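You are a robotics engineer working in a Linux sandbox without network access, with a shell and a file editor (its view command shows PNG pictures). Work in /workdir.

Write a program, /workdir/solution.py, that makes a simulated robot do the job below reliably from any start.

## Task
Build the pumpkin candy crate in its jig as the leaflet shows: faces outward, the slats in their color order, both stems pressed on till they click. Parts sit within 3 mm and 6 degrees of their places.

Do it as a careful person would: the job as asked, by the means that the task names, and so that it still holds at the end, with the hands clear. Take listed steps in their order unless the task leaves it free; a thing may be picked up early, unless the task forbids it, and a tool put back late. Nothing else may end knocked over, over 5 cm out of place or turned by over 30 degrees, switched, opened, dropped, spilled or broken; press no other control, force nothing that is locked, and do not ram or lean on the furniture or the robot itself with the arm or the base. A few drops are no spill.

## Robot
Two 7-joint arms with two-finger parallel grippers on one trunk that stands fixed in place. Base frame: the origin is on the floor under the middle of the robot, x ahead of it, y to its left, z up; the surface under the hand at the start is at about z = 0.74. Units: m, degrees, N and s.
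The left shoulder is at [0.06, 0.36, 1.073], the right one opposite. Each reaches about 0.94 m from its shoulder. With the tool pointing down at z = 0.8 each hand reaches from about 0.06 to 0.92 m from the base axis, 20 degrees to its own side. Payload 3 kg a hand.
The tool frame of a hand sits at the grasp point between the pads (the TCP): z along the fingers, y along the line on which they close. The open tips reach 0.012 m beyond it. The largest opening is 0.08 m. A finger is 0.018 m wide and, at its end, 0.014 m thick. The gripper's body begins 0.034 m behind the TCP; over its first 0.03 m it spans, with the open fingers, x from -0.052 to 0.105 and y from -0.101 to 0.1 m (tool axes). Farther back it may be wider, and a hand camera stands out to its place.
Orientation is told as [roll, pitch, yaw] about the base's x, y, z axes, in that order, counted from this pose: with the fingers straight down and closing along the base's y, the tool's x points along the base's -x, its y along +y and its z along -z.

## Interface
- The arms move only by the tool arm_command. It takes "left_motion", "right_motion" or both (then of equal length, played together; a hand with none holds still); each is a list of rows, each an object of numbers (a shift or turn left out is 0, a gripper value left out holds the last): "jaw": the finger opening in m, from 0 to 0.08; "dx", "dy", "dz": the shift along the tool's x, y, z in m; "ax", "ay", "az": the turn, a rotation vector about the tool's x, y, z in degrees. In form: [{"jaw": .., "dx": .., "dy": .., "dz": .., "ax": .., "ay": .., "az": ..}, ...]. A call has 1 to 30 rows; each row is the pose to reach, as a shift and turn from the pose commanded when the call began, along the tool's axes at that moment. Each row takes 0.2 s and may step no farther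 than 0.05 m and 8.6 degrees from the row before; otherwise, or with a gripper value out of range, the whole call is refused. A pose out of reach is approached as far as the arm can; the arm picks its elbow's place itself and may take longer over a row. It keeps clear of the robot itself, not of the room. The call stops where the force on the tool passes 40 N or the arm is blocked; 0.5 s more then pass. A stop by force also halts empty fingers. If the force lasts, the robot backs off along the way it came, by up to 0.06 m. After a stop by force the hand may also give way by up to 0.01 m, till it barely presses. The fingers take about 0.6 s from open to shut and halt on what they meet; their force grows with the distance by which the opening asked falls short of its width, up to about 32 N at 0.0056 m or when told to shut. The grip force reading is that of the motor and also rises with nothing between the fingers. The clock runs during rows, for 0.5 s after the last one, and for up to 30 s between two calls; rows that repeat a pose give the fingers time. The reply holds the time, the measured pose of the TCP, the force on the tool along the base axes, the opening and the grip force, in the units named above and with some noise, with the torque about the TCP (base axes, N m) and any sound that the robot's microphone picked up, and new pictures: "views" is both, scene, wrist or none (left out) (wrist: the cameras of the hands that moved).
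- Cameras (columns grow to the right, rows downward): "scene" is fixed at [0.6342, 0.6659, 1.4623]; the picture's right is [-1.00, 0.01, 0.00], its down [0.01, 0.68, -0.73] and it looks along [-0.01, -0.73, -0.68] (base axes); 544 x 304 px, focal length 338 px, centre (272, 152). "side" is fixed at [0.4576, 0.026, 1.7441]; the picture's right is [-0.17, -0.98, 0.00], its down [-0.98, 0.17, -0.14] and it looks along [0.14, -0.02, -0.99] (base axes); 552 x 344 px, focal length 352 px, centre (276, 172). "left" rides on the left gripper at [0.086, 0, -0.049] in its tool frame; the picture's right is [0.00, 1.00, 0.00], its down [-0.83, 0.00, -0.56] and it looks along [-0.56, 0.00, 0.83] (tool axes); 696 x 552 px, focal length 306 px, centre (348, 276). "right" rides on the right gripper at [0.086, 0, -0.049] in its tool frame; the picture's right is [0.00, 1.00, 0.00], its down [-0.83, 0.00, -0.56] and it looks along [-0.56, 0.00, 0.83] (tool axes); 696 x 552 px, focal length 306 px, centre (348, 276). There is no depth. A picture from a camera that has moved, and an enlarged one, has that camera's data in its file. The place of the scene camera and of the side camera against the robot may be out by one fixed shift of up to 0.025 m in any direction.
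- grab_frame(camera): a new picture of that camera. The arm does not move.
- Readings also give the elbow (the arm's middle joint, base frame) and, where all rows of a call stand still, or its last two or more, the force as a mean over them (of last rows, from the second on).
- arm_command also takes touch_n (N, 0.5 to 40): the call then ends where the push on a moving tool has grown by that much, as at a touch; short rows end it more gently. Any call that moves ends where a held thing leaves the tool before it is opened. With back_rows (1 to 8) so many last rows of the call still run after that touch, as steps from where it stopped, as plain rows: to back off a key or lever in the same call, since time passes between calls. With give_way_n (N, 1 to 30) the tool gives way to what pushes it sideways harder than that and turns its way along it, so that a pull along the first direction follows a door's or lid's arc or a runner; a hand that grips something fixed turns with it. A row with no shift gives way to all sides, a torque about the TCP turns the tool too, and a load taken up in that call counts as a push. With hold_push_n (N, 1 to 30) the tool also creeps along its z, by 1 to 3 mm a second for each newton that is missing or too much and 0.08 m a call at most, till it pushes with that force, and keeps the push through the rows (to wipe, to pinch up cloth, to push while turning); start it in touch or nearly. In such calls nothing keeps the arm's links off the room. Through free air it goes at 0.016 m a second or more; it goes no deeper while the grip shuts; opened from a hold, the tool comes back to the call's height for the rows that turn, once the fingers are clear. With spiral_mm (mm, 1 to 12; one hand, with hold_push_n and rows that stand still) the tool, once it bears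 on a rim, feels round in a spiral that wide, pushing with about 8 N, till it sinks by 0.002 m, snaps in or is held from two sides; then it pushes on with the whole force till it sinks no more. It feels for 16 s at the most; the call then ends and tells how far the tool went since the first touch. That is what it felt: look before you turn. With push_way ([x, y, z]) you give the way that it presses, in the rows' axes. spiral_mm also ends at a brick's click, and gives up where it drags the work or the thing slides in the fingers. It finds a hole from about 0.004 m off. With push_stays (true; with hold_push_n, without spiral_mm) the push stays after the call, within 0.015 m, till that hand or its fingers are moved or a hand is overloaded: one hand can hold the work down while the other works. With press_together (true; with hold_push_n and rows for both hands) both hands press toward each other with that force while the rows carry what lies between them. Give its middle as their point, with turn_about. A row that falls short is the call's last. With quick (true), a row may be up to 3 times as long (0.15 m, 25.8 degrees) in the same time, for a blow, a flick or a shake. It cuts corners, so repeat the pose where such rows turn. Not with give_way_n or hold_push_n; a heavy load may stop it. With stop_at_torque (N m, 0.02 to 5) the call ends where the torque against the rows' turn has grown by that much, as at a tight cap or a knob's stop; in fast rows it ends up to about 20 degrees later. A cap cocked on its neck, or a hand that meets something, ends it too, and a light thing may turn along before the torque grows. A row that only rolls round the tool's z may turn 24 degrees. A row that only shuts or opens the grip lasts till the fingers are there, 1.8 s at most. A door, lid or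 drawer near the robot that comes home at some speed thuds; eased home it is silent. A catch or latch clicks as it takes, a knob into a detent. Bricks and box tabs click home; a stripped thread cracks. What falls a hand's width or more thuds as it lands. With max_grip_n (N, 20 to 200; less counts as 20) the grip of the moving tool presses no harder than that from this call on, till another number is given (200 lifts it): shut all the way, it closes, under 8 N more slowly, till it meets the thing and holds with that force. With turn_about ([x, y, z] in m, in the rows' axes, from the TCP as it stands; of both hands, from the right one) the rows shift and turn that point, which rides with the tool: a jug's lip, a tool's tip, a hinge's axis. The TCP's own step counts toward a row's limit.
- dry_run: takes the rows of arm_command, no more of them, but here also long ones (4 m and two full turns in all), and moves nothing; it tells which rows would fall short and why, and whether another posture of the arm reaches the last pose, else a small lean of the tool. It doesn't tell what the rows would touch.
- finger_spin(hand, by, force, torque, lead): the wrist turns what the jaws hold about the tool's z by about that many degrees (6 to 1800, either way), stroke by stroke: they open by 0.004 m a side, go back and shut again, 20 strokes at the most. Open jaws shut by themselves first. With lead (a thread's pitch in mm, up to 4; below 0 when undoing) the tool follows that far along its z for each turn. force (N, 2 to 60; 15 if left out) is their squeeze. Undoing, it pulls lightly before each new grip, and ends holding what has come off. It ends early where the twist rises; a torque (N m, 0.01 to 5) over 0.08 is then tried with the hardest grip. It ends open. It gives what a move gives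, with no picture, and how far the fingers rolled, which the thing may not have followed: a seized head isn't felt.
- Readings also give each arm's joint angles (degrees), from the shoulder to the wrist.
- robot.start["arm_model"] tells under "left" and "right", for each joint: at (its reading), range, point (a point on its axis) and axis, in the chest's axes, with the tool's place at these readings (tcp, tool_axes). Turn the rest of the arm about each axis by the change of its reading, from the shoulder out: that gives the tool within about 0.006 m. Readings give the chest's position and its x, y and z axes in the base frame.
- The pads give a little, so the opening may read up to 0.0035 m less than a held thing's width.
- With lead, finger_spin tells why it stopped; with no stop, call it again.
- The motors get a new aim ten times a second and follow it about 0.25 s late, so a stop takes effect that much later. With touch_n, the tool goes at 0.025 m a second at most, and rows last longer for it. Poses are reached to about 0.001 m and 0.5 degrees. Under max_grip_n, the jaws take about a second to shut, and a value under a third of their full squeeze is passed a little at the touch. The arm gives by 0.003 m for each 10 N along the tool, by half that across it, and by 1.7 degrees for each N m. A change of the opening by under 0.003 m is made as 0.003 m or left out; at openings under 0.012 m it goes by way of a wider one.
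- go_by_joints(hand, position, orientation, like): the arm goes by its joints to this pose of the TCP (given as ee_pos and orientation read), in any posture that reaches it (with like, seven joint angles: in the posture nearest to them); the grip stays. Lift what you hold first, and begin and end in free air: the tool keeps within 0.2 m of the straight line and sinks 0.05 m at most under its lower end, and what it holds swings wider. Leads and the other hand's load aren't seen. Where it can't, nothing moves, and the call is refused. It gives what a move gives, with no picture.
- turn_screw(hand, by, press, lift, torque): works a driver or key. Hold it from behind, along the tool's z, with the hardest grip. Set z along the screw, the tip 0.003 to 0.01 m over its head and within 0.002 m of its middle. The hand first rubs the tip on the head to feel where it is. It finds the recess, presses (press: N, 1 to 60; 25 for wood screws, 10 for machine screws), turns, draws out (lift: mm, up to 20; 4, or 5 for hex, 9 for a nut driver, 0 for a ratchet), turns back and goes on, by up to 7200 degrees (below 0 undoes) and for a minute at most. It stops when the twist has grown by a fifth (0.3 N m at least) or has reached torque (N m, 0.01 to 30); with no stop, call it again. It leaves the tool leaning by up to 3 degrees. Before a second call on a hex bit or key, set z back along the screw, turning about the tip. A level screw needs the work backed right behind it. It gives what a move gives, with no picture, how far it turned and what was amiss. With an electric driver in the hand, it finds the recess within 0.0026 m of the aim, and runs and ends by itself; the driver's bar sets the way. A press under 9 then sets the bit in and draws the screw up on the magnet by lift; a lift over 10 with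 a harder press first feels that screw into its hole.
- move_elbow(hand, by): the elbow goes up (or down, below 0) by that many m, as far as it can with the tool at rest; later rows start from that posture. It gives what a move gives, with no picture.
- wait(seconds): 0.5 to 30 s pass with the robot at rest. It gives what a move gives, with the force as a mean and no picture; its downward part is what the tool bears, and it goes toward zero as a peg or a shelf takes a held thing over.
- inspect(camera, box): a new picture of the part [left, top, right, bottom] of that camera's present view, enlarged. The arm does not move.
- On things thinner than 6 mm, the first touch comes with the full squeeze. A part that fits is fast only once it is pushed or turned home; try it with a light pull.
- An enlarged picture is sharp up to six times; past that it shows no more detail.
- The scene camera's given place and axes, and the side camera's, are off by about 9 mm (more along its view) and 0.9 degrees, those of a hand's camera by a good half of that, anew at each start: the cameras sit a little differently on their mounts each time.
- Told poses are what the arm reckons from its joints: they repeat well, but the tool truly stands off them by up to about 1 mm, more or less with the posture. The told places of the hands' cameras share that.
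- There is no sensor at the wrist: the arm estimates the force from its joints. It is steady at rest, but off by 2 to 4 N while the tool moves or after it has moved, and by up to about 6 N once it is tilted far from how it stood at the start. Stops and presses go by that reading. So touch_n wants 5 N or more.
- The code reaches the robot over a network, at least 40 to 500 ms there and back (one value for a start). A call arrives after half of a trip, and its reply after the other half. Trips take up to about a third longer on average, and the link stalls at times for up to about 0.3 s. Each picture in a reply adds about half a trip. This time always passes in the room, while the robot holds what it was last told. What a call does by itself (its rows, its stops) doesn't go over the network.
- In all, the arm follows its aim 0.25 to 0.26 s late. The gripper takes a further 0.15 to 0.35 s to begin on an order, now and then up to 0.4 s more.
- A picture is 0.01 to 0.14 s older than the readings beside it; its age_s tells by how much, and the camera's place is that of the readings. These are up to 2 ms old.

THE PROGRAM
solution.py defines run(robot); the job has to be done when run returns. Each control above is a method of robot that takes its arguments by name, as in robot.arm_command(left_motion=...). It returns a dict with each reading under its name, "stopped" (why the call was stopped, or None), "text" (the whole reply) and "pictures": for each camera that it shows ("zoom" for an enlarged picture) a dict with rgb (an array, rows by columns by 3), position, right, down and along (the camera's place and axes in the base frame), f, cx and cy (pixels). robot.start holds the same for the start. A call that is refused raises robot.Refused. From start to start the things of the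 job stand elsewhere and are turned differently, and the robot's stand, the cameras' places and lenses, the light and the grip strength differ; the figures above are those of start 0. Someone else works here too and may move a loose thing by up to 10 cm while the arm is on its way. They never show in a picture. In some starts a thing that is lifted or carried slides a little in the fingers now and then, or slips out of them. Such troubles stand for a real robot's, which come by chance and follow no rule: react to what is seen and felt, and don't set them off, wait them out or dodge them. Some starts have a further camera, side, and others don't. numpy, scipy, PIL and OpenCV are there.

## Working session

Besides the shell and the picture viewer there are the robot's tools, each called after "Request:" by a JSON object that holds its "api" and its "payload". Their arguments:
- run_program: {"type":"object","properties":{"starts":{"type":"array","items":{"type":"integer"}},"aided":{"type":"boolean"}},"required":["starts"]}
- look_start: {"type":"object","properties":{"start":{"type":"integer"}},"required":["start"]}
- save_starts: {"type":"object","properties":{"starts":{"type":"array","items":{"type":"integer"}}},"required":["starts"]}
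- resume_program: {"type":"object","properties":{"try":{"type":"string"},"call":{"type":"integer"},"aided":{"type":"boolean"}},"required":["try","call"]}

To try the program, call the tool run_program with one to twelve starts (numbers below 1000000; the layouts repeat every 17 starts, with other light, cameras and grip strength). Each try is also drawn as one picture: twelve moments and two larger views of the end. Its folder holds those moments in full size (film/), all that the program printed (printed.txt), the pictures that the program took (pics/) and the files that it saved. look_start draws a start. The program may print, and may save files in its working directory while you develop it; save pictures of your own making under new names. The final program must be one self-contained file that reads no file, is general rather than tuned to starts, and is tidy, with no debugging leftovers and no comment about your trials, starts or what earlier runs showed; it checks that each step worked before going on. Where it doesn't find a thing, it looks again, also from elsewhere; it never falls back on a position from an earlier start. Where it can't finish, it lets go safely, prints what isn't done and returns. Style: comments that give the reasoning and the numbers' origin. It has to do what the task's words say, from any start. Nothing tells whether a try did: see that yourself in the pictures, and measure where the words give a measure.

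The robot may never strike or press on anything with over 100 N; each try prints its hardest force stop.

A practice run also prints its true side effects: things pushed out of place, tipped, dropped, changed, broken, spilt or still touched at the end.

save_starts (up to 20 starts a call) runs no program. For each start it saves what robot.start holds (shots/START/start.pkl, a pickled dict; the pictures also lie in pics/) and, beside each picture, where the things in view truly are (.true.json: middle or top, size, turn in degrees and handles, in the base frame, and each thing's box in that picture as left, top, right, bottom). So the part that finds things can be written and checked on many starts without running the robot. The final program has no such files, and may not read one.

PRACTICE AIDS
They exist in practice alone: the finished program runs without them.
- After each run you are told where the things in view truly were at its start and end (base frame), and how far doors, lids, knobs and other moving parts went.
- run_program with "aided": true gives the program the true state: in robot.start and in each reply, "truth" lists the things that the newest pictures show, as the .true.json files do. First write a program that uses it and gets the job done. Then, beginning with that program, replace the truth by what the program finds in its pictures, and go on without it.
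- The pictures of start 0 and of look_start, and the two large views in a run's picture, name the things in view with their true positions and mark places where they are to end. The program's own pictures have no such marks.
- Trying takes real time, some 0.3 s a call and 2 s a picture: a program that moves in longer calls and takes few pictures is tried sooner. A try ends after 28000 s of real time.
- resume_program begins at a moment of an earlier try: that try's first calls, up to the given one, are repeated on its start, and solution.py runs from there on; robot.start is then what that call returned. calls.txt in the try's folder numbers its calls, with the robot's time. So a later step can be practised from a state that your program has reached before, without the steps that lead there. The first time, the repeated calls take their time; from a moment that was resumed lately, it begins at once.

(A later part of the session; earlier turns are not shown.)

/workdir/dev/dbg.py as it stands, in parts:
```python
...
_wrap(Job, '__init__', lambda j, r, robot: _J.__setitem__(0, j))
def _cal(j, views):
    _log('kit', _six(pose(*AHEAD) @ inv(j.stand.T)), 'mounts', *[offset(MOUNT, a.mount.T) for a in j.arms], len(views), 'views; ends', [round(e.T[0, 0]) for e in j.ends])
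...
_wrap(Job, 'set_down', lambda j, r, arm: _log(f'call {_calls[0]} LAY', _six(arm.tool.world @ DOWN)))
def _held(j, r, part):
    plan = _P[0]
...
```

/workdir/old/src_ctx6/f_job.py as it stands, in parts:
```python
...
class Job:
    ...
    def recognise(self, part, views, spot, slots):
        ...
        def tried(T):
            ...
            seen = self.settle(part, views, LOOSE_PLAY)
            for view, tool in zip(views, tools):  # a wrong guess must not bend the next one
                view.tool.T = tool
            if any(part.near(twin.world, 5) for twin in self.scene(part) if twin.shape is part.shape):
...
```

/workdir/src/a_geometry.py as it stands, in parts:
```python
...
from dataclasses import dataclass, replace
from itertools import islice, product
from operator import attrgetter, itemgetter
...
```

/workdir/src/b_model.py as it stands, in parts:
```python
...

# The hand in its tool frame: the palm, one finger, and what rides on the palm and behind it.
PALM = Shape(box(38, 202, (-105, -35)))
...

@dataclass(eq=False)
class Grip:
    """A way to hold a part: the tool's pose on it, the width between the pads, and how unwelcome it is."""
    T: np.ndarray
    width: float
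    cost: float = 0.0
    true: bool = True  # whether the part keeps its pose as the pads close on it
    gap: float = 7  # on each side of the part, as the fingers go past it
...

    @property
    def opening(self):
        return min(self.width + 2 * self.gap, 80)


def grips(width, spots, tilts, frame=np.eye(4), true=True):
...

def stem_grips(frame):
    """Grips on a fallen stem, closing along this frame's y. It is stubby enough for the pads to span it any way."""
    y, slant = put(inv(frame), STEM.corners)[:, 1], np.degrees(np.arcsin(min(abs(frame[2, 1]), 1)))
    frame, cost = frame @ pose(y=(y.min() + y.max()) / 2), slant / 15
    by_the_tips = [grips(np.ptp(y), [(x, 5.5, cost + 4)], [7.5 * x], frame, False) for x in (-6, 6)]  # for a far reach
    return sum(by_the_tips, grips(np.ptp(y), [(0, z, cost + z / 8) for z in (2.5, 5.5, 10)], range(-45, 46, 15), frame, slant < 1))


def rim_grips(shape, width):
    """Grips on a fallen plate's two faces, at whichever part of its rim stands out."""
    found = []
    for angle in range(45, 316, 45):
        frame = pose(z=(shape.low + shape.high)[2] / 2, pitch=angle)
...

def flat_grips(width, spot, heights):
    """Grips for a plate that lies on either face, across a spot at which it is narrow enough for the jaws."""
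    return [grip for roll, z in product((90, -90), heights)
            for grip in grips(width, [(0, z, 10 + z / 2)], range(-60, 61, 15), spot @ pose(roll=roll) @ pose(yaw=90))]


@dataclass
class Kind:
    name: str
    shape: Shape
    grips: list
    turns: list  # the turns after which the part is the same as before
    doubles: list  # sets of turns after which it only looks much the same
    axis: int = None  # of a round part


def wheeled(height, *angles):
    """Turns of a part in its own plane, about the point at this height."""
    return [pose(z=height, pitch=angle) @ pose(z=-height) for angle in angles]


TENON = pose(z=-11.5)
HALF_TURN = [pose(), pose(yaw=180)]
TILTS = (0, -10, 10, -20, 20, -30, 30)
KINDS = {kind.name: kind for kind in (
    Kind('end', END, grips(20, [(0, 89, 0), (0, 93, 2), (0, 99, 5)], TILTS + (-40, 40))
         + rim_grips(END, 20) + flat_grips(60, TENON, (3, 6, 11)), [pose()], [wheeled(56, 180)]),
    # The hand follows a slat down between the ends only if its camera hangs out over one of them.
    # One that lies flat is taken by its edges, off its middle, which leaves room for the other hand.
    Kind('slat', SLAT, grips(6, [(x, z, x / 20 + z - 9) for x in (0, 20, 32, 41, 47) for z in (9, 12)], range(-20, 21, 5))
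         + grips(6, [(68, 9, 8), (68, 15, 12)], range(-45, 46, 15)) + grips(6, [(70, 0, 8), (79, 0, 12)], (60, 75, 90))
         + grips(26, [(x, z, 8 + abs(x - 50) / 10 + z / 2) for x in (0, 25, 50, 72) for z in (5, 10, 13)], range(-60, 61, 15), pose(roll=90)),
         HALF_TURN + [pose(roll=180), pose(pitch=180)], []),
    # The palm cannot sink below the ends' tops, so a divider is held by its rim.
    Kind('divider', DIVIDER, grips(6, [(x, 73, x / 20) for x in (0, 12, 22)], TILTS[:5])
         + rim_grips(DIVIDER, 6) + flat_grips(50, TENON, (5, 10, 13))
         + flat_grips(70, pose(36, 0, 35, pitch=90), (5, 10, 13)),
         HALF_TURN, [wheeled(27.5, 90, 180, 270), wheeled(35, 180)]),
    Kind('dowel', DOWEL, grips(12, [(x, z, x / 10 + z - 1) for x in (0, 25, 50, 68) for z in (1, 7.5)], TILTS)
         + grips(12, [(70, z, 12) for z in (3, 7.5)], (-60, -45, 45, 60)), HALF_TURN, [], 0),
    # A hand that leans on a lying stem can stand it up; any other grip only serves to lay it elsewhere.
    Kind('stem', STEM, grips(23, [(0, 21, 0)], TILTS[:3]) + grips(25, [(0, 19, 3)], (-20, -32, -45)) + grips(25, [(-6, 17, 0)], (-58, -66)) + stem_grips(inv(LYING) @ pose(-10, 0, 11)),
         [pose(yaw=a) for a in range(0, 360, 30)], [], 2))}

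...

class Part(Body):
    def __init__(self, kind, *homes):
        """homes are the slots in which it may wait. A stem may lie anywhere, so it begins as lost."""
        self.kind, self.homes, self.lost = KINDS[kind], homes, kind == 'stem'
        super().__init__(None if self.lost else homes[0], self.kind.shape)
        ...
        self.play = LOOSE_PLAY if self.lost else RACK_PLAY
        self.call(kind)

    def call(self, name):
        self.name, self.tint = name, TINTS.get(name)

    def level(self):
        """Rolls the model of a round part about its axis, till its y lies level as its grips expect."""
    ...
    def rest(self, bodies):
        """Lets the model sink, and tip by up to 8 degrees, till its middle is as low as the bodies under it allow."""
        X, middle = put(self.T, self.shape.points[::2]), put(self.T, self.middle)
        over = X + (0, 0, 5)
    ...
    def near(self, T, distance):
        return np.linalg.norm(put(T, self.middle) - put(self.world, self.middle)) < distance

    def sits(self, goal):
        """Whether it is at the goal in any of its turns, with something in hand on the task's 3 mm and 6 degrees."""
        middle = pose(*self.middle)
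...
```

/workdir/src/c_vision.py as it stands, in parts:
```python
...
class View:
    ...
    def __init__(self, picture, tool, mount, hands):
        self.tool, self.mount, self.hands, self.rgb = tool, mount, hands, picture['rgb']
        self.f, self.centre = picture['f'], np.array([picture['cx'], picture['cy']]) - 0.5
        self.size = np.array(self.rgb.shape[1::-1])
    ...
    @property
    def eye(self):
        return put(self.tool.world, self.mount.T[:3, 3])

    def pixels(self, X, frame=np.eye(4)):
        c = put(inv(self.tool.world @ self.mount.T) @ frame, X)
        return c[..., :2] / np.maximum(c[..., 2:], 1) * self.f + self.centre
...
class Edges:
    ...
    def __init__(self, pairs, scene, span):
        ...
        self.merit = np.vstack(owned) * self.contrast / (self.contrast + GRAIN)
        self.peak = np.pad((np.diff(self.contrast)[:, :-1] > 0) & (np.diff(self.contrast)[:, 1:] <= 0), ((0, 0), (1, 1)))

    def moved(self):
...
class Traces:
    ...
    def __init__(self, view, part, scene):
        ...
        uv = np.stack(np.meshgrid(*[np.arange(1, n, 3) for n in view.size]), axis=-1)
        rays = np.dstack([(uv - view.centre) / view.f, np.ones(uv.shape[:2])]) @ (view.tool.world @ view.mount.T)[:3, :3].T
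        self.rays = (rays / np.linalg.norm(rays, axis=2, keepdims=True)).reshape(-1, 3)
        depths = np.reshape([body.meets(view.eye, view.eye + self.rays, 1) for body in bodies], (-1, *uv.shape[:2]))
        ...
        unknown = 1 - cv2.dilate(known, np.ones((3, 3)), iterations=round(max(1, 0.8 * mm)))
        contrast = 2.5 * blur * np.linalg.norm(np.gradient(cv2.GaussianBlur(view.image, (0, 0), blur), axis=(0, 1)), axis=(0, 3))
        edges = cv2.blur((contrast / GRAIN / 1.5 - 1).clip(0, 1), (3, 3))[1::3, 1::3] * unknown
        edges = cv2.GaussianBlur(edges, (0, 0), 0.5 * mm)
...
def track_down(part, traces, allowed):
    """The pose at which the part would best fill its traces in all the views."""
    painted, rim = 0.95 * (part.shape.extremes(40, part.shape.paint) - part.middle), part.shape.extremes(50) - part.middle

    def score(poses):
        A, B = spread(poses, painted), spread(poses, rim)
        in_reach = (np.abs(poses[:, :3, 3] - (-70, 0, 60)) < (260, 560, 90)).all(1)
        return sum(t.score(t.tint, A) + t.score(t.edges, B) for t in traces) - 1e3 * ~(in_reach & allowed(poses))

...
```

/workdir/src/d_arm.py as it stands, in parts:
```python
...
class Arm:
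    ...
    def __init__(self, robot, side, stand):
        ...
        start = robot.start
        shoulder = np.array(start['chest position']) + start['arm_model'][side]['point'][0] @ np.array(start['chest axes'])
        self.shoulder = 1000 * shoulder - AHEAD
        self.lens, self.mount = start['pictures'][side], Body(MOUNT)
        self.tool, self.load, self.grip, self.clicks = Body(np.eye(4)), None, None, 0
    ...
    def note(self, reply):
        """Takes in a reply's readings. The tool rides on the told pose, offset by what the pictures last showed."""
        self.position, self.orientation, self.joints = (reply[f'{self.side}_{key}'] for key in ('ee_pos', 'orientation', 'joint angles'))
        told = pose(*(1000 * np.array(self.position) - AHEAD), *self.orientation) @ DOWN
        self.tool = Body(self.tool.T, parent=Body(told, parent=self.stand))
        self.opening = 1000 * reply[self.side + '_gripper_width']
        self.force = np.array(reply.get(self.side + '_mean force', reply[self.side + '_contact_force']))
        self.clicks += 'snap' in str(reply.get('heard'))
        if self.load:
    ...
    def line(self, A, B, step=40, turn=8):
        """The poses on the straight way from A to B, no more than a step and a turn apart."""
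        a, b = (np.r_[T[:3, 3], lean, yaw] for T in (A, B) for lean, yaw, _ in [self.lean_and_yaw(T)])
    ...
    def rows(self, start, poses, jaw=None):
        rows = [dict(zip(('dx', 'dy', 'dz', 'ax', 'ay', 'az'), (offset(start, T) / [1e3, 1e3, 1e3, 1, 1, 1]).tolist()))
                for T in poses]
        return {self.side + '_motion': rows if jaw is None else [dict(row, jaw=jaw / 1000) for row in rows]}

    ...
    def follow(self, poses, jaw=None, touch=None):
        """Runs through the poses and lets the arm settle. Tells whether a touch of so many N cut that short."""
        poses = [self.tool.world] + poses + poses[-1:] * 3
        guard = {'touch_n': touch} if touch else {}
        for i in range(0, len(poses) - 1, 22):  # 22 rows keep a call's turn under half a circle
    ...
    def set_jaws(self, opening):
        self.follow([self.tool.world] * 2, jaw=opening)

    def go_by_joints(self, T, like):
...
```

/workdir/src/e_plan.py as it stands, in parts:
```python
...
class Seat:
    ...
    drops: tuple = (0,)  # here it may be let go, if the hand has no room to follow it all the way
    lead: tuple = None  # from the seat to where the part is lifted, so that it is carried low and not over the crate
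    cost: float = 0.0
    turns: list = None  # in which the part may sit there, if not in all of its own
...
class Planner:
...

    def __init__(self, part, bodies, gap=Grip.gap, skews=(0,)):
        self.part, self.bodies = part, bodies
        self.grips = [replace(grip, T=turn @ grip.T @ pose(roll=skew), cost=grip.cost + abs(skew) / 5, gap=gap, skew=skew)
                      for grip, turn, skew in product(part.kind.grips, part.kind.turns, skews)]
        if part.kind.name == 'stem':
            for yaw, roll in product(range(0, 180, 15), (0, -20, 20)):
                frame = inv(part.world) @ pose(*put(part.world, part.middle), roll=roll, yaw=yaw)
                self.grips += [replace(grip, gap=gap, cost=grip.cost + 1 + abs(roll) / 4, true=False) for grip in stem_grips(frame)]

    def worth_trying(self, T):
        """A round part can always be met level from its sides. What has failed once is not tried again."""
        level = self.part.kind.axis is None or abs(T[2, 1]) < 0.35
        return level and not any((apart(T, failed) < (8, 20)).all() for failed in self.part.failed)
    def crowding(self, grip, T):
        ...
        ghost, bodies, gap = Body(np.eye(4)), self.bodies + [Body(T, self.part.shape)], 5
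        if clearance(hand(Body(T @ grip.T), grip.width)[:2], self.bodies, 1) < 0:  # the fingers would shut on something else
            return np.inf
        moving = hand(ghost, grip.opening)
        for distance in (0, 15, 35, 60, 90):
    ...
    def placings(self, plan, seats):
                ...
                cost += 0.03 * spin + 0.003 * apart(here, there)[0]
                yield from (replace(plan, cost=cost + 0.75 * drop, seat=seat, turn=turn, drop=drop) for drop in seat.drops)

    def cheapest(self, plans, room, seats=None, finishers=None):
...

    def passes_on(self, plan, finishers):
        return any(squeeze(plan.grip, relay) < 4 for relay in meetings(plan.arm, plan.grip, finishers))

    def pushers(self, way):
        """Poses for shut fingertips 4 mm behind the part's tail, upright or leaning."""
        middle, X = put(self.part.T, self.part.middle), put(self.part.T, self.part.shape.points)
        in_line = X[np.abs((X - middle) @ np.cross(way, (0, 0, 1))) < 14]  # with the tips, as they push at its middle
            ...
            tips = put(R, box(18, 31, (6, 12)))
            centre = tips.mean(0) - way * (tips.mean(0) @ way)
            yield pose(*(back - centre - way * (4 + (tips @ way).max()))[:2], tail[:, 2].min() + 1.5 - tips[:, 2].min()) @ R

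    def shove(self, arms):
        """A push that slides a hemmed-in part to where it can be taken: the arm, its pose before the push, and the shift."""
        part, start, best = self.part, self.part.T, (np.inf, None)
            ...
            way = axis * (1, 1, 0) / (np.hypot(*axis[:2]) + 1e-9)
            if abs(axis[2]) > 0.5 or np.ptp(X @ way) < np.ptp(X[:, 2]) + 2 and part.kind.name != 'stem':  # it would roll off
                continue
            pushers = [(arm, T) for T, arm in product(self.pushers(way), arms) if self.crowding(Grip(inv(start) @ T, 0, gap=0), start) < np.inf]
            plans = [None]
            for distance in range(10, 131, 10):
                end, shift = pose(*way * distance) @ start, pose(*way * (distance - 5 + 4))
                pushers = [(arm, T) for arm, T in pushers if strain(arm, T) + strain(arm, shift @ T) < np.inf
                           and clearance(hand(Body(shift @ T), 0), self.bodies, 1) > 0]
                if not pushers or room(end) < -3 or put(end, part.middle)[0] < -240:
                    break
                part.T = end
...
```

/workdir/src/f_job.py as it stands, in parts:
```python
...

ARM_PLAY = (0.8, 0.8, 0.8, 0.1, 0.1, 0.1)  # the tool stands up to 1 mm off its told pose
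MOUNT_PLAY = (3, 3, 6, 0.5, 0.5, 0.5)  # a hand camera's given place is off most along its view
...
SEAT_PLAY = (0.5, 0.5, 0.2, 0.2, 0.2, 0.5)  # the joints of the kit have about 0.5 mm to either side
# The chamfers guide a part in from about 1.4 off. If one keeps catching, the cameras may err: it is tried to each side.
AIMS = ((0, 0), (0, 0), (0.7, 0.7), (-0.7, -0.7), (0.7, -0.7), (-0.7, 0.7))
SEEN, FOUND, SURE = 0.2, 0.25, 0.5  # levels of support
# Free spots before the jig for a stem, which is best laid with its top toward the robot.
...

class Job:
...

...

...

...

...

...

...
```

```bash
cd /workdir && python3 - <<'EOF'
exec(open('dev/ed.py').read())
# ------------------------------------------------ model
cut(B,"def stem_grips(frame):","def rim_grips(",'''def stem_grips(frame):
    """Grips on a fallen stem, closing along this frame's y. It is stubby enough for the pads to span it any way."""
    y, slant = put(inv(frame), STEM.corners)[:, 1], np.degrees(np.arcsin(min(abs(frame[2, 1]), 1)))
    frame, width, cost = frame @ pose(y=(y.min() + y.max()) / 2), np.ptp(y), slant / 15
    found = grips(width, [(0, z, cost + z / 8) for z in (2.5, 5.5, 10)], range(-45, 46, 15), frame, slant < 1)
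    for side in (-1, 1):  # by the very tips, for the farthest reach
        found += grips(width, [(6 * side, 5.5, cost + 4)], [45 * side], frame, False)
    return found


''')
cut(B,"def flat_grips(","@dataclass\nclass Kind",'''def flat_grips(width, spot, heights):
    """Grips for a plate that lies on either face, across a spot at which it is narrow enough for the jaws."""
    return [grip for roll, z in product((90, -90), heights)
            for grip in grips(width, [(0, z, 10 + z / 2)], STEEP_TILTS, spot @ pose(roll=roll) @ pose(yaw=90))]


TILTS, STEEP_TILTS = (0, -10, 10, -20, 20, -30, 30), range(-60, 61, 15)
TENON = pose(z=-11.5)
# A grip costs more as the pads get less of the part, or take it farther off its middle.
END_GRIPS = (grips(20, [(0, 89, 0), (0, 93, 2), (0, 99, 5)], TILTS + (-40, 40))
             + rim_grips(END, 20) + flat_grips(60, TENON, (3, 6, 11)))
# The hand follows a slat down between the ends only if it holds it off the middle, with its camera over one of them.
# One that lies flat is taken by its edges, also off the middle, which leaves room for the other hand.
SLAT_GRIPS = (grips(6, [(x, z, x / 20 + z - 9) for x in (0, 20, 32, 41, 47) for z in (9, 12)], range(-20, 21, 5))
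              + grips(6, [(68, 9, 8), (68, 15, 12)], range(-45, 46, 15))
              + grips(6, [(70, 0, 8), (79, 0, 12)], (60, 75, 90))
              + grips(26, [(x, z, 8 + abs(x - 50) / 10 + z / 2) for x in (0, 25, 50, 72) for z in (5, 10, 13)],
                      STEEP_TILTS, pose(roll=90)))
# The palm cannot sink below the ends' tops, so a divider is held by the upper 9 mm of its rim.
DIVIDER_GRIPS = (grips(6, [(x, 73, x / 20) for x in (0, 12, 22)], TILTS[:5]) + rim_grips(DIVIDER, 6)
                 + flat_grips(50, TENON, (5, 10, 13)) + flat_grips(70, pose(36, 0, 35, pitch=90), (5, 10, 13)))
DOWEL_GRIPS = (grips(12, [(x, z, x / 10 + z - 1) for x in (0, 25, 50, 68) for z in (1, 7.5)], TILTS)
               + grips(12, [(70, z, 12) for z in (3, 7.5)], (-60, -45, 45, 60)))
# A hand that leans toward a lying stem's top can stand it up; most other grips only serve to lay it elsewhere.
STEM_GRIPS = (grips(23, [(0, 21, 0)], TILTS[:3]) + grips(25, [(0, 19, 3)], (-20, -32, -45))
              + grips(25, [(-6, 17, 0)], (-58, -66)) + stem_grips(inv(LYING) @ pose(-10, 0, 11)))


''')
cut(B,"TENON = pose(z=-11.5)\nHALF_TURN","class Part(Body):",'''HALF_TURN = [pose(), pose(yaw=180)]
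KINDS = {kind.name: kind for kind in (
    Kind('end', END, END_GRIPS, [pose()], [wheeled(56, 180)]),
    Kind('slat', SLAT, SLAT_GRIPS, HALF_TURN + [pose(roll=180), pose(pitch=180)], []),
    Kind('divider', DIVIDER, DIVIDER_GRIPS, HALF_TURN, [wheeled(27.5, 90, 180, 270), wheeled(35, 180)]),
    Kind('dowel', DOWEL, DOWEL_GRIPS, HALF_TURN, [], axis=0),
    Kind('stem', STEM, STEM_GRIPS, [pose(yaw=a) for a in range(0, 360, 30)], [], axis=2))}

# A play tells how far a pose may be off, as standard deviations: along x, y and z, then about them.
RACK_PLAY = (1, 1, 0.3, 0.5, 0.5, 1)  # in its slot on the board
REST_PLAY = (1.5, 1.5, 0.2, 0.3, 0.3, 3)  # on a known surface
LOOSE_PLAY = (1.5, 1.5, 1.5, 3, 3, 3)  # anyhow, after a rough search
SEAT_PLAY = (0.5, 0.5, 0.2, 0.2, 0.2, 0.5)  # the joints of the kit have about 0.5 mm to either side
DROP_PLAY = (0.6, 0.6, 2, 0.8, 0.8, 0.4)  # let go in its joint, it may have stuck on the way down
GRIP_PLAY = (2.5, 0.4, 2.5, 0.5, 3, 0.5)  # a held part can slide and pivot between the pads, but hardly across them
FIRM_PLAY = (0.01, 0.4, 0.01, 0.5, 0.01, 0.5)  # the same, where too little of it shows to tell a slide or pivot
ARM_PLAY = (0.8, 0.8, 0.8, 0.1, 0.1, 0.1)  # the tool stands up to 1 mm off its told pose
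MOUNT_PLAY = (3, 3, 6, 0.5, 0.5, 0.5)  # a hand camera's given place is off most along its view


''')
sub(B,"class Part(Body):\n    def __init__",'class Part(Body):\n    """A piece of the kit, at the pose where it was last seen or is now held."""\n\n    def __init__')
sub(B,"@dataclass\nclass Kind:\n",'@dataclass\nclass Kind:\n    """What all parts of one shape have in common."""\n')
sub(B,"""        self.call(kind)

    def call(self, name):
""","""        self.rename(kind)

    def rename(self, name):
""")
sub(B,'''        """Whether it is at the goal in any of its turns, with something in hand on the task's 3 mm and 6 degrees."""''',
'''        """Whether it is at the goal in any of its turns, with a margin on the task's 3 mm and 6 degrees."""''')
sub(B,"# The hand in its tool frame: the palm, one finger, and what rides on the palm and behind it.",
"# The hand in its tool frame, from its description and pictures: palm, one finger, and camera and wrist behind.")
# ------------------------------------------------ vision
sub(C,"""        self.peak = np.pad((np.diff(self.contrast)[:, :-1] > 0) & (np.diff(self.contrast)[:, 1:] <= 0), ((0, 0), (1, 1)))
""","""        rising = np.diff(self.contrast) > 0
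        self.peak = np.pad(rising[:, :-1] & ~rising[:, 1:], ((0, 0), (1, 1)))
""")
sub(C,"""        rays = np.dstack([(uv - view.centre) / view.f, np.ones(uv.shape[:2])]) @ (view.tool.world @ view.mount.T)[:3, :3].T
""","""        rays = np.dstack([(uv - view.centre) / view.f, np.ones(uv.shape[:2])]) @ view.camera[:3, :3].T
""")
sub(C,'''    def eye(self):
        return put(self.tool.world, self.mount.T[:3, 3])
''','''    def camera(self):
        return self.tool.world @ self.mount.T

    @property
    def eye(self):
        return self.camera[:3, 3]
''')
sub(C,"inv(self.tool.world @ self.mount.T) @ frame","inv(self.camera) @ frame")
sub(C,"""        contrast = 2.5 * blur * np.linalg.norm(np.gradient(cv2.GaussianBlur(view.image, (0, 0), blur), axis=(0, 1)), axis=(0, 3))
""","""        gradient = np.gradient(cv2.GaussianBlur(view.image, (0, 0), blur), axis=(0, 1))
        contrast = 2.5 * blur * np.linalg.norm(gradient, axis=(0, 3))  # a blurred step is 2.5 sigma wide
""")
sub(C,"""    painted, rim = 0.95 * (part.shape.extremes(40, part.shape.paint) - part.middle), part.shape.extremes(50) - part.middle
""","""    painted = 0.95 * (part.shape.extremes(40, part.shape.paint) - part.middle)
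    rim = part.shape.extremes(50) - part.middle
""")
sub(C,"(260, 560, 90)).all(1)\n","(260, 560, 90)).all(1)  # on the table, round the board\n")
# ------------------------------------------------ arm
sub(D,"""        shoulder = np.array(start['chest position']) + start['arm_model'][side]['point'][0] @ np.array(start['chest axes'])
        self.shoulder = 1000 * shoulder - AHEAD
""","""        shoulder = start['arm_model'][side]['point'][0] @ np.array(start['chest axes']) + start['chest position']
        self.shoulder = 1000 * shoulder - AHEAD
""")
cut(D,"        self.position, self.orientation, self.joints =","        self.tool = Body(self.tool.T",'''        position, orientation = np.array(reply[self.side + '_ee_pos']), reply[self.side + '_orientation']
        told = pose(*(1000 * position - AHEAD), *orientation) @ DOWN
''')
sub(D,"""        self.opening = 1000 * reply[self.side + '_gripper_width']
        self.force = np.array(reply.get(self.side + '_mean force', reply[self.side + '_contact_force']))
""","""        self.joints, self.opening = reply[self.side + '_joint angles'], 1000 * reply[self.side + '_gripper_width']
""")
sub(G,"def _cal(j, views):","_wrap(Arm, 'note', lambda a, r, reply: setattr(a, 'force', np.array(reply.get(a.side + '_mean force', reply[a.side + '_contact_force']))))\ndef _cal(j, views):")
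sub(D,'''        rows = [dict(zip(('dx', 'dy', 'dz', 'ax', 'ay', 'az'), (offset(start, T) / [1e3, 1e3, 1e3, 1, 1, 1]).tolist()))
                for T in poses]
''','''        """The poses as the robot takes them: shifts in m and turns, from the start and in its axes."""
        shifts = [offset(start, T) / (1000, 1000, 1000, 1, 1, 1) for T in poses]
        rows = [dict(zip(('dx', 'dy', 'dz', 'ax', 'ay', 'az'), shift.tolist())) for shift in shifts]
''')
sub(D,'''"""The poses on the straight way from A to B, no more than a step and a turn apart."""''',
'''"""The poses on the straight way from A to B, at most a step and a turn apart (a row may take 50 and 8.6)."""''')
sub(D,"        poses = [self.tool.world] + poses + poses[-1:] * 3\n","        poses = [self.tool.world] + poses + poses[-1:] * 3  # the arm follows its aim 0.25 s late\n")
sub(D,"        self.follow([self.tool.world] * 2, jaw=opening)\n","        self.follow([self.tool.world] * 2, jaw=opening)  # with the settling rows, time for the fingers' whole way\n")
# ------------------------------------------------ planner
cut(P,"    def __init__(self, part, bodies, gap=Grip.gap","    def worth_trying(",'''    def __init__(self, part, bodies, gap=Grip.gap, skews=(0,)):
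        self.part, self.bodies = part, bodies
        self.grips = [replace(grip, T=turn @ grip.T @ pose(roll=skew), cost=grip.cost + abs(skew) / 5, skew=skew)
                      for grip, turn, skew in product(part.kind.grips, part.kind.turns, skews)]
        if part.kind.name == 'stem':  # however it lies, it can be pinched from above
            for yaw, roll in product(range(0, 180, 15), (0, -20, 20)):
                frame = inv(part.world) @ pose(*part.centre, roll=roll, yaw=yaw)
                self.grips += [replace(g, cost=g.cost + 1 + abs(roll) / 4, true=False) for g in stem_grips(frame)]
        for grip in self.grips:
            grip.gap = gap

''')
sub(B,'''    def level(self):''','''    @property
    def centre(self):
        return put(self.world, self.middle)

    def level(self):''')
for f in (B,P,F):
    s=open(f).read()
    s=s.replace("put(part.world, part.middle)","part.centre").replace("put(part.T, part.middle)","part.centre").replace("- put(self.world, self.middle))","- self.centre)")
    s=s.replace("put(self.T, self.middle)","self.centre").replace("put(self.part.T, self.part.middle)","self.part.centre")
    open(f,'w').write(s)
sub(P,'''        if clearance(hand(Body(T @ grip.T), grip.width)[:2], self.bodies, 1) < 0:  # the fingers would shut on something else
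            return np.inf
''','''        shut_fingers = hand(Body(T @ grip.T), grip.width)[:2]
        if clearance(shut_fingers, self.bodies, 1) < 0:
            return np.inf
''')
sub(P,'''                yield from (replace(plan, cost=cost + 0.75 * drop, seat=seat, turn=turn, drop=drop) for drop in seat.drops)
''','''                for drop in seat.drops:
                    yield replace(plan, cost=cost + 0.75 * drop, seat=seat, turn=turn, drop=drop)
''')
cut(P,"        found = []\n        for arm in arms:","    def passes_on(",'''        found, kind = [], self.part.kind
        for arm in arms:
            ways = [way for grip in kind.grips for way in self.placings(Plan(arm, grip, np.eye(4), grip.cost), seats)
                    if way.drop == max(way.seat.drops)]
            ways.sort(key=attrgetter('cost'))
            roomy = (way.grip for way in ways if self.crowding(way.grip, way.goal(way.drop)) < np.inf)
            found += [(arm, replace(grip, T=turn @ grip.T)) for grip in islice(roomy, 12) for turn in kind.turns]
        return found

''')
sub(P,'''    def passes_on(self, plan, finishers):
''','''    def passes_on(self, plan, finishers):
        """Whether one of the finishers could take the part over from this plan's grip, with 8 mm between the hands."""
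''')
sub(P,'''            centre = tips.mean(0) - way * (tips.mean(0) @ way)
            yield pose(*(back - centre - way * (4 + (tips @ way).max()))[:2], tail[:, 2].min() + 1.5 - tips[:, 2].min()) @ R
''','''            x, y, _ = back - tips.mean(0) - way * (4 + (tips @ way).max() - tips.mean(0) @ way)
            yield pose(x, y, tail[:, 2].min() + 1.5 - tips[:, 2].min()) @ R
''')
sub(P,'''"""A push that slides a hemmed-in part to where it can be taken: the arm, its pose before the push, and the shift."""''',
'''"""A push that slides a hemmed-in part to where it can be taken: the arm, its first pose, and its shift."""''')
sub(P,'''            if abs(axis[2]) > 0.5 or np.ptp(X @ way) < np.ptp(X[:, 2]) + 2 and part.kind.name != 'stem':  # it would roll off
                continue
            pushers = [(arm, T) for T, arm in product(self.pushers(way), arms) if self.crowding(Grip(inv(start) @ T, 0, gap=0), start) < np.inf]
            plans = [None]
''','''            would_roll = np.ptp(X @ way) < np.ptp(X[:, 2]) + 2 and part.kind.name != 'stem'
            if abs(axis[2]) > 0.5 or would_roll:
                continue
            poses = [T for T in self.pushers(way) if self.crowding(Grip(inv(start) @ T, 0, gap=0), start) < np.inf]
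            pushers, plans = [(arm, T) for T, arm in product(poses, arms)], [None]
''')
sub(P,"end, shift = pose(*way * distance) @ start, pose(*way * (distance - 5 + 4))\n",
      "end, shift = pose(*way * distance) @ start, pose(*way * (distance - 1))\n")
sub(P,"put(end, part.middle)[0] < -240:\n","put(end, part.middle)[0] < -240:  # keep it off the table's edge\n")
sub(P,"    cost: float = 0.0\n    turns: list = None","    cost: float = 0.0\n    turns: list = None")
sub(P,"    lead: tuple = None  # from the seat to where the part is lifted, so that it is carried low and not over the crate\n",
      "    lead: tuple = None  # from the seat to a spot beside the crate, up to which the part is carried low\n")
# ------------------------------------------------ job
cut(F,"ARM_PLAY = ","# The chamfers","")
sub(F,"SEEN, FOUND, SURE = 0.2, 0.25, 0.5  # levels of support\n",
      "# Levels of support: edges laid on a picture by chance get about 0.1, those of a true fit 0.3 to 0.7.\nSEEN, FOUND, SURE = 0.2, 0.25, 0.5\n")
sub(F,'''class Job:
    def __init__''','''class Job:
    """The kit as far as it is known, the two arms, and the work of looking and building."""

    def __init__''')
sub(F,'''        self.floor, self.board, self.rack, self.rests = (Body(np.eye(4), s) for s in (FLOOR, BOARD, RACK, RESTS))
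        self.fixtures = [self.floor, self.board, self.rack, self.rests] + [Body(np.eye(4), s) for s in (CLEATS, RAILS, TABLE)]
''','''        self.fixtures = [Body(np.eye(4), shape) for shape in (FLOOR, BOARD, RACK, RESTS, CLEATS, RAILS, TABLE)]
        self.floor, self.board, self.rack = self.fixtures[:3]
''')
sub(F,"        self.stand = Body(np.eye(4))\n","        self.stand = Body(np.eye(4))  # the robot's place against the kit\n")
cut(F,"            s = arm.sign\n","        self.park(*self.arms)\n        return views",'''            self.park(self.other(arm))
            for x, y, heading, slope in SURVEY:
                stations = [(heading * arm.sign, slope, distance) for distance in (300, 350, 400)]
                if self.watch(arm, (x, y * arm.sign, 0), stations):
                    views.append(self.picture(arm, EVERYTHING))
''')
sub(F,"self.picture(arm, box(2000, 2000, 0)) for arm","self.picture(arm, EVERYTHING) for arm")
sub(F,"# Free spots before the jig",'''# The left camera's wide looks, as x and y of their targets, heading and slope. The right one's are their mirror images.
SURVEY = ((-60, 130, 0, 56), (-30, 330, -20, 70), (-60, 200, -75, 45), (-60, 60, -25, 35), (-80, 60, 50, 56))
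EVERYTHING = box(2000, 2000, 0)  # more than a picture holds
# Free spots before the jig''')
cut(F,"        fits = []\n        for play, spans in (((0.01","    def colours(",'''        fits = []
        for shift, turn, spans in ((0.01, 0, (0,)), (6, 1, (16, 6, 0)), (30, 3, (70, 25, 8, 0))):
            self.stand.T = before
            free = {self.stand: (shift, shift, 0, 0, 0, turn)}
            fit(list(product(views, self.landmarks())), free, self.scene(), spans)
            seen = np.mean([support(views, body, self.scene()) for body in (self.board, self.rack)])
            fits.append((seen - 0.1 * bool(turn), self.stand.T))  # a shift has to be clearly the better fit
        self.stand.T = max(fits, key=itemgetter(0))[1]

''')
sub(F,"slat.call(","slat.rename(")
sub(F,'''"""Fits the part from a guessed pose, and gives its support and pose. A wrong guess must not bend the next one."""
        tools = [view.tool.T for view in views]''','''"""Fits the part from a guessed pose, and gives its support and pose."""
        tools = [view.tool.T for view in views]''')
sub(F,"        for view, tool in zip(views, tools):\n","        for view, tool in zip(views, tools):  # a wrong guess must not bend the next one\n")
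cut(F,"    def measure_held(self, part):","    def carry_on(",'''    def measure_held(self, part, play=GRIP_PLAY):
        """Looks at a held part with both cameras. If it isn't as it was, it has swung round between the pads."""
        start = part.T
        if self.measure(part, self.arms, play):
            return
        views = [self.frame(arm, put(part.parent.world, box(*[1.5 * part.size] * 3))) for arm in self.arms]
        swung = [self.trial(part, views, swing @ start, GRIP_PLAY) for swing in wheeled(6, *range(-120, 121, 15))]
        seen, T = max(swung, key=itemgetter(0))
        part.T = T if seen > SEEN else start
        raise Trouble('it has swung round in the fingers' if seen > SEEN else 'it is not seen in the fingers')

    def line_up(self, part, arm, goal, play):
        """Brings the part to the goal, till the cameras find it within the joint's play of 0.4 mm.

        The arm itself scatters by about as much, so a little more is allowed each time.
        """
        for tolerance in (0.4, 0.5, 0.6, 0.7, 0.8, 1.0):
            arm.move(goal @ inv(part.T), step=6, touch=12)
            self.measure_held(part, play)
            miss = part.miss(goal)
            if np.abs(miss[:, :2].mean(0)).max() < tolerance and np.abs(miss).max() < tolerance + 0.8:
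                return
        raise Trouble('it will not line up')

    def lower(self, part, plan, height):
        """Moves the part straight up or down to so far above its seat, and tells whether it got there."""
        arm = plan.arm
        arm.move(raised(arm.tool.world, plan.goal(height)[2, 3] - part.world[2, 3]), step=4, touch=12)
        self.measure_held(part)
        return (np.abs(part.miss(plan.goal(max(height, 0)))) < (4, 4, 2.5)).all()

    def bring_over(self, part, plan):
        """Carries the part to above its seat, and sets the other hand's camera to watch it from the side."""
        arm, seat, watcher = plan.arm, plan.seat, self.other(plan.arm)
        if seat.lead:
            self.travel(arm, pose(*seat.lead) @ plan.goal() @ inv(part.T), land=False)
        self.travel(arm, plan.goal(seat.clear + 15) @ inv(part.T))
        stations = [(-watcher.sign * heading, slope, distance)
                    for distance, slope, heading in product((320, 390), (35, 45), (50, 35, 65, 20, 80))]
        self.watch(watcher, put(plan.goal(seat.entry), part.shape.corners.mean(0)), stations)
        self.measure_held(part)
        if (apart(part.T, inv(plan.grip.T)) > (3, 4)).any():
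            held = replace(plan.grip, T=inv(part.T))
            if Planner(part, self.scene(part)).crowding(held, plan.goal(plan.drop)) == np.inf:
                raise Trouble('it has slid too far in the fingers')

    def insert(self, part, plan):
        arm, seat = plan.arm, plan.seat
        self.bring_over(part, plan)
        for aim in AIMS:
            self.line_up(part, arm, pose(*aim) @ plan.goal(seat.clear + 3), GRIP_PLAY)
            if seat.entry < seat.clear:  # down there the crate hides most of it
                self.line_up(part, arm, pose(*aim) @ plan.goal(seat.entry + 3), FIRM_PLAY)
            # A long way down is begun with a short one: a part that has caught on a rim shows by lagging behind.
            if (seat.entry < 25 or self.lower(part, plan, seat.entry - 9)) and self.lower(part, plan, plan.drop or -1):
                self.let_go(arm, plan.grip, min(seat.clear + 30, 90))
                part.T = plan.goal()
                part.lost = not self.measure(part, self.arms, DROP_PLAY)
                return
            self.lower(part, plan, seat.clear + 10)
        raise Trouble('it will not go in')

''')
sub(G,"def _held(j, r, part):","def _held(j, r, part, *a):")
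sub(F,'''            plan = (planner.place(arm, seats) or planner.relay(arm, other, seats)
                    or planner.relay(arm, other, finishers=planner.finishers([arm], seats)) or planner.relay(arm, other))
''','''            plan = (planner.place(arm, seats) or planner.relay(arm, other, seats)
                    or planner.relay(arm, other, finishers=planner.finishers([arm], seats))  # there and back
                    or planner.relay(arm, other))
''')
cut(F,"    def steps(self):","    def review(self):",'''    def stem_hole(self, side):
        return max((end.world @ STEM_HOLE for end in self.ends), key=lambda T: side * T[1, 3])

    def steps(self):
        """The leaflet's steps: the parts of each, and their seats."""
        # The ends' tenons are 15 long, and their faces look outward.
        yield self.ends, [Seat(partial(pose, 0, 82 * side, yaw=90 - 90 * side), 15, 15) for side in (1, -1)]
        for level in range(3):
            z = 13 + 26 * level
            entry = 106 + 13 - z  # the slat's lower edge meets the grooves' lips at 106
            yield self.slats[2 * level:2 * level + 2], [
                Seat(partial(self.between_ends, x, z), entry, entry, drops=(0, 4, 8)) for x in (48, -48)]
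        # A divider has only 2.5 mm to either side as its tenon passes the slats' top edges at 78.
        yield self.dividers, [Seat(partial(pose, 0, y), 78 + 15, 15, (6, 8, 10), lead=(-125, 0, 0)) for y in (24, -24)]
        # The dowel rests on the notches' floors at 98.5, below the ends' tops at 112.
        yield [self.dowel], [Seat(partial(self.between_ends, 0, 98.5 + 6), 13.5, 13.5)]
        # A stem's peg is 10 long, and is only pressed home once the hand has let go of it.
        yield self.stems, [Seat(partial(self.stem_hole, side), 10, 10, (1.5, 3.5), lead=(-110, 45 * side, -112))
                           for side in (1, -1)]

''')
sub(F,"Seat(lambda T=T: T, 15, 0,","Seat(T.copy, 15, 0,")
sub(A,"from itertools import","from functools import partial\nfrom itertools import")
sub(F,'''                plan = not twin.lost and Planner(twin, self.scene(twin, part)).fetch(self.arms, [replace(other, cost=0)])
''','''                left = [replace(other, cost=0)]
                plan = not twin.lost and Planner(twin, self.scene(twin, part)).fetch(self.arms, left)
''')
s=open(F).read(); s=s[:s.index("\n\ndef run(robot):")]+'''
    def leave(self):
        """Takes both hands clear. What one of them still holds is first laid on the board."""
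        for arm in sorted(self.arms, key=lambda arm: arm.load is not None):
            try:
                self.park(arm)
                if arm.load:
                    self.set_down(arm)
                    self.park(arm)
            except (Trouble, self.robot.Refused) as trouble:
                print(f'The {arm.side} hand could not withdraw: {trouble}.')

    def report(self):
        missing = [part.name for part in self.parts if part not in self.placed]
        if missing:
            return 'Not in place: ' + ', '.join(missing) + '.'
        return 'The crate is built.' if self.clicks() >= 2 else 'All parts are in place, but a stem did not click.'


def run(robot):
    job = Job(robot)
    try:
        job.build()
    except (Trouble, robot.Refused) as trouble:
        print(f'Giving up: {trouble}.')
    job.leave()
    print(job.report())
'''
open(F,'w').write(s)
EOF
dev/build.sh; awk 'length>120 {print FILENAME":"FNR": "$0}' src/*.py | cut -c5-; grep -n "\.centre" src/b_model.py src/e_plan.py src/f_job.py | cut -c1-150; grep -n "rests\|\.call(" dev/*.py src/*.py | cut -c1-120
```

```text
1883 solution.py
src/b_model.py:192:        X, middle = put(self.T, self.shape.points[::2]), self.centre
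src/b_model.py:206:        return np.linalg.norm(put(T, self.middle) - self.centre) < distance
src/e_plan.py:81:                frame = inv(part.world) @ pose(*part.centre, roll=roll, yaw=yaw)
src/e_plan.py:181:        middle, X = self.part.centre, put(self.part.T, self.part.shape.points)
src/f_job.py:168:        yield self.close_ups(part.centre, part.size + 30)
src/f_job.py:206:        pivot = Body(np.eye(4), parent=holder) if holder else Body(pose(*part.centre))
src/f_job.py:258:            yield part.centre * (1, 1, 0)
src/f_job.py:317:                if not best or np.hypot(*(part.centre - spot)[:2]) < 50:
src/f_job.py:319:                spot = part.centre
dev/rec.py:7:    st=Part(kind.split()[-1],None); st.call(kind); j.stems=[st]*(kind=='stem'); spot=put(ref,st.middle)+(15
dev/wide.py:6:    part=Part(kind.split()[-1],None); part.call(kind); part.lost=True
src/c_vision.py:34:        # An edge that rests on another body still shows: it is tested from 3 mm nearer the eye.
src/f_job.py:322:                # Shadows can bend the fit of a thin part, so its height and slope are taken from what 
src/f_job.py:586:        # The dowel rests on the notches' floors at 98.5, below the ends' tops at 112.
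```

```bash
cd /workdir && sed -i 's/\.call(/.rename(/' dev/rec.py dev/wide.py && (timeout 280 python3 dev/sim.py divider 0 6 > /tmp/a.txt 2>&1; timeout 200 python3 dev/sim.py dowel 0 6 >> /tmp/a.txt 2>&1) & cd /workdir; (timeout 300 python3 dev/sim.py slat 0 10 > /tmp/b.txt 2>&1; timeout 200 python3 dev/sim.py end 0 5 >> /tmp/b.txt 2>&1); wait; cut -c1-160 /tmp/a.txt /tmp/b.txt
```

```text
ok   divider 0 y0=60 k=9 [-133, -252, 1, -90, 0, -67] 4s pickr50 hand6 ins
ok   divider 1 y0=-40 k=9 [12, -136, 2, 90, 1, -76] 3s pickr70 hand6 ins
ok   divider 2 y0=60 k=8 [-133, -140, -2, -85, -8, -124] 5s pickr50 hand6 ins
ok   divider 3 y0=60 k=8 [-132, -158, 1, 90, 0, 34] 4s pickr70 hand6 ins
ok   divider 4 y0=10 k=9 [5, -185, 4, 95, -4, -142] 4s pickr70 hand6 ins
ok   divider 5 y0=10 k=9 [-142, -137, 1, 90, 0, 0] 4s pickl50 hand6 ins
ok   dowel 0 y0=60 k=10 [-105, 5, -14, 0, 0, 74] 26s push49 pickl12 hand12 ins
ok   dowel 1 y0=-40 k=10 [-137, 26, 0, 0, -10, 99] 4s pickl12 hand12 ins
ok   dowel 2 y0=60 k=10 [-150, -110, 8, 0, -3, 138] 1s pickl12 ins
ok   dowel 3 y0=60 k=10 [-119, -26, -14, 0, 0, 76] 5s pickl12 hand12 ins
ok   dowel 4 y0=10 k=10 [-148, 6, -14, 0, 0, 42] 1s pickr12 ins
ok   dowel 5 y0=10 k=10 [-144, -35, 1, 0, 11, 120] 1s pickl12 ins
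ok   slat 0 y0=60 k=5 [-19, 207, 7, 62, -8, 76] 5s pickl26 hand6 ins
ok   slat 1 y0=-40 k=5 [-72, 197, -5, 92, 8, 101] 5s pickl26 hand6 ins
ok   slat 2 y0=60 k=3 [-60, 167, 7, 63, -14, 63] 17s pickl26 hand6 ins
ok   slat 3 y0=60 k=2 [47, 210, -4, 90, 0, 82] 16s pickl26 hand6 ins
ok   slat 4 y0=10 k=7 [-43, 187, -4, 90, 0, 42] 4s pickl26 hand6 ins
ok   slat 5 y0=10 k=6 [-114, 144, -4, 90, 0, 112] 6s pickl26 hand6 ins
ok   slat 6 y0=-40 k=5 [-163, 182, 2, 84, 13, 120] 6s pickr26 hand6 ins
ok   slat 7 y0=60 k=5 [-26, 176, -3, 90, 5, 93] 7s pickl26 hand6 ins
ok   slat 8 y0=10 k=3 [-109, -12, 4, 90, 1, 21] 17s pickl26 hand6 ins
ok   slat 9 y0=-40 k=7 [-87, 229, -4, 90, 0, 124] 6s pickl26 hand6 ins
ok   end 0 y0=60 k=1 [14, -281, 8, -90, 0, 12] 2s pickr60 hand20 ins
ok   end 1 y0=-40 k=1 [57, -138, 10, -90, -1, 112] 2s pickr60 hand20 ins
ok   end 2 y0=60 k=0 [12, -131, 10, -91, 0, -123] 2s pickr60 hand20 ins
ok   end 3 y0=60 k=0 [7, -148, 8, 90, 0, 34] 2s pickr60 hand20 ins
ok   end 4 y0=10 k=1 [24, -251, 8, 90, 0, -164] 2s pickr60 hand20 ins
```

```bash
cd /workdir
dev/build.sh && echo "BENCH.update(end=.15, slat=.25, divider=.6, dowel=.5, stem=.5, rows=(4,24), seed=7)" >> solution.py && tail -3 solution.py | cut -c1-200 && ls runs | tail -2
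```

```text
1883 solution.py
    keep = [l[8:].replace('TROUBLE ', '').replace('call ', '')[:44] for l in text.splitlines() if 'TROUBLE' in l and 'slipped' not in l or 'Error' in l or 'STOP' in l and 'left the' not in l]
    print('placed', len(_J[0].placed), 'calls', _calls[0], 'cpu', round(time.process_time() - _t0), 'drops', text.count('BENCH DROP'), '+', text.count('left the tool'), 'gave up', text.count('could no
BENCH.update(end=.15, slat=.25, divider=.6, dowel=.5, stem=.5, rows=(4,24), seed=7)
026_start59
027_start48
```

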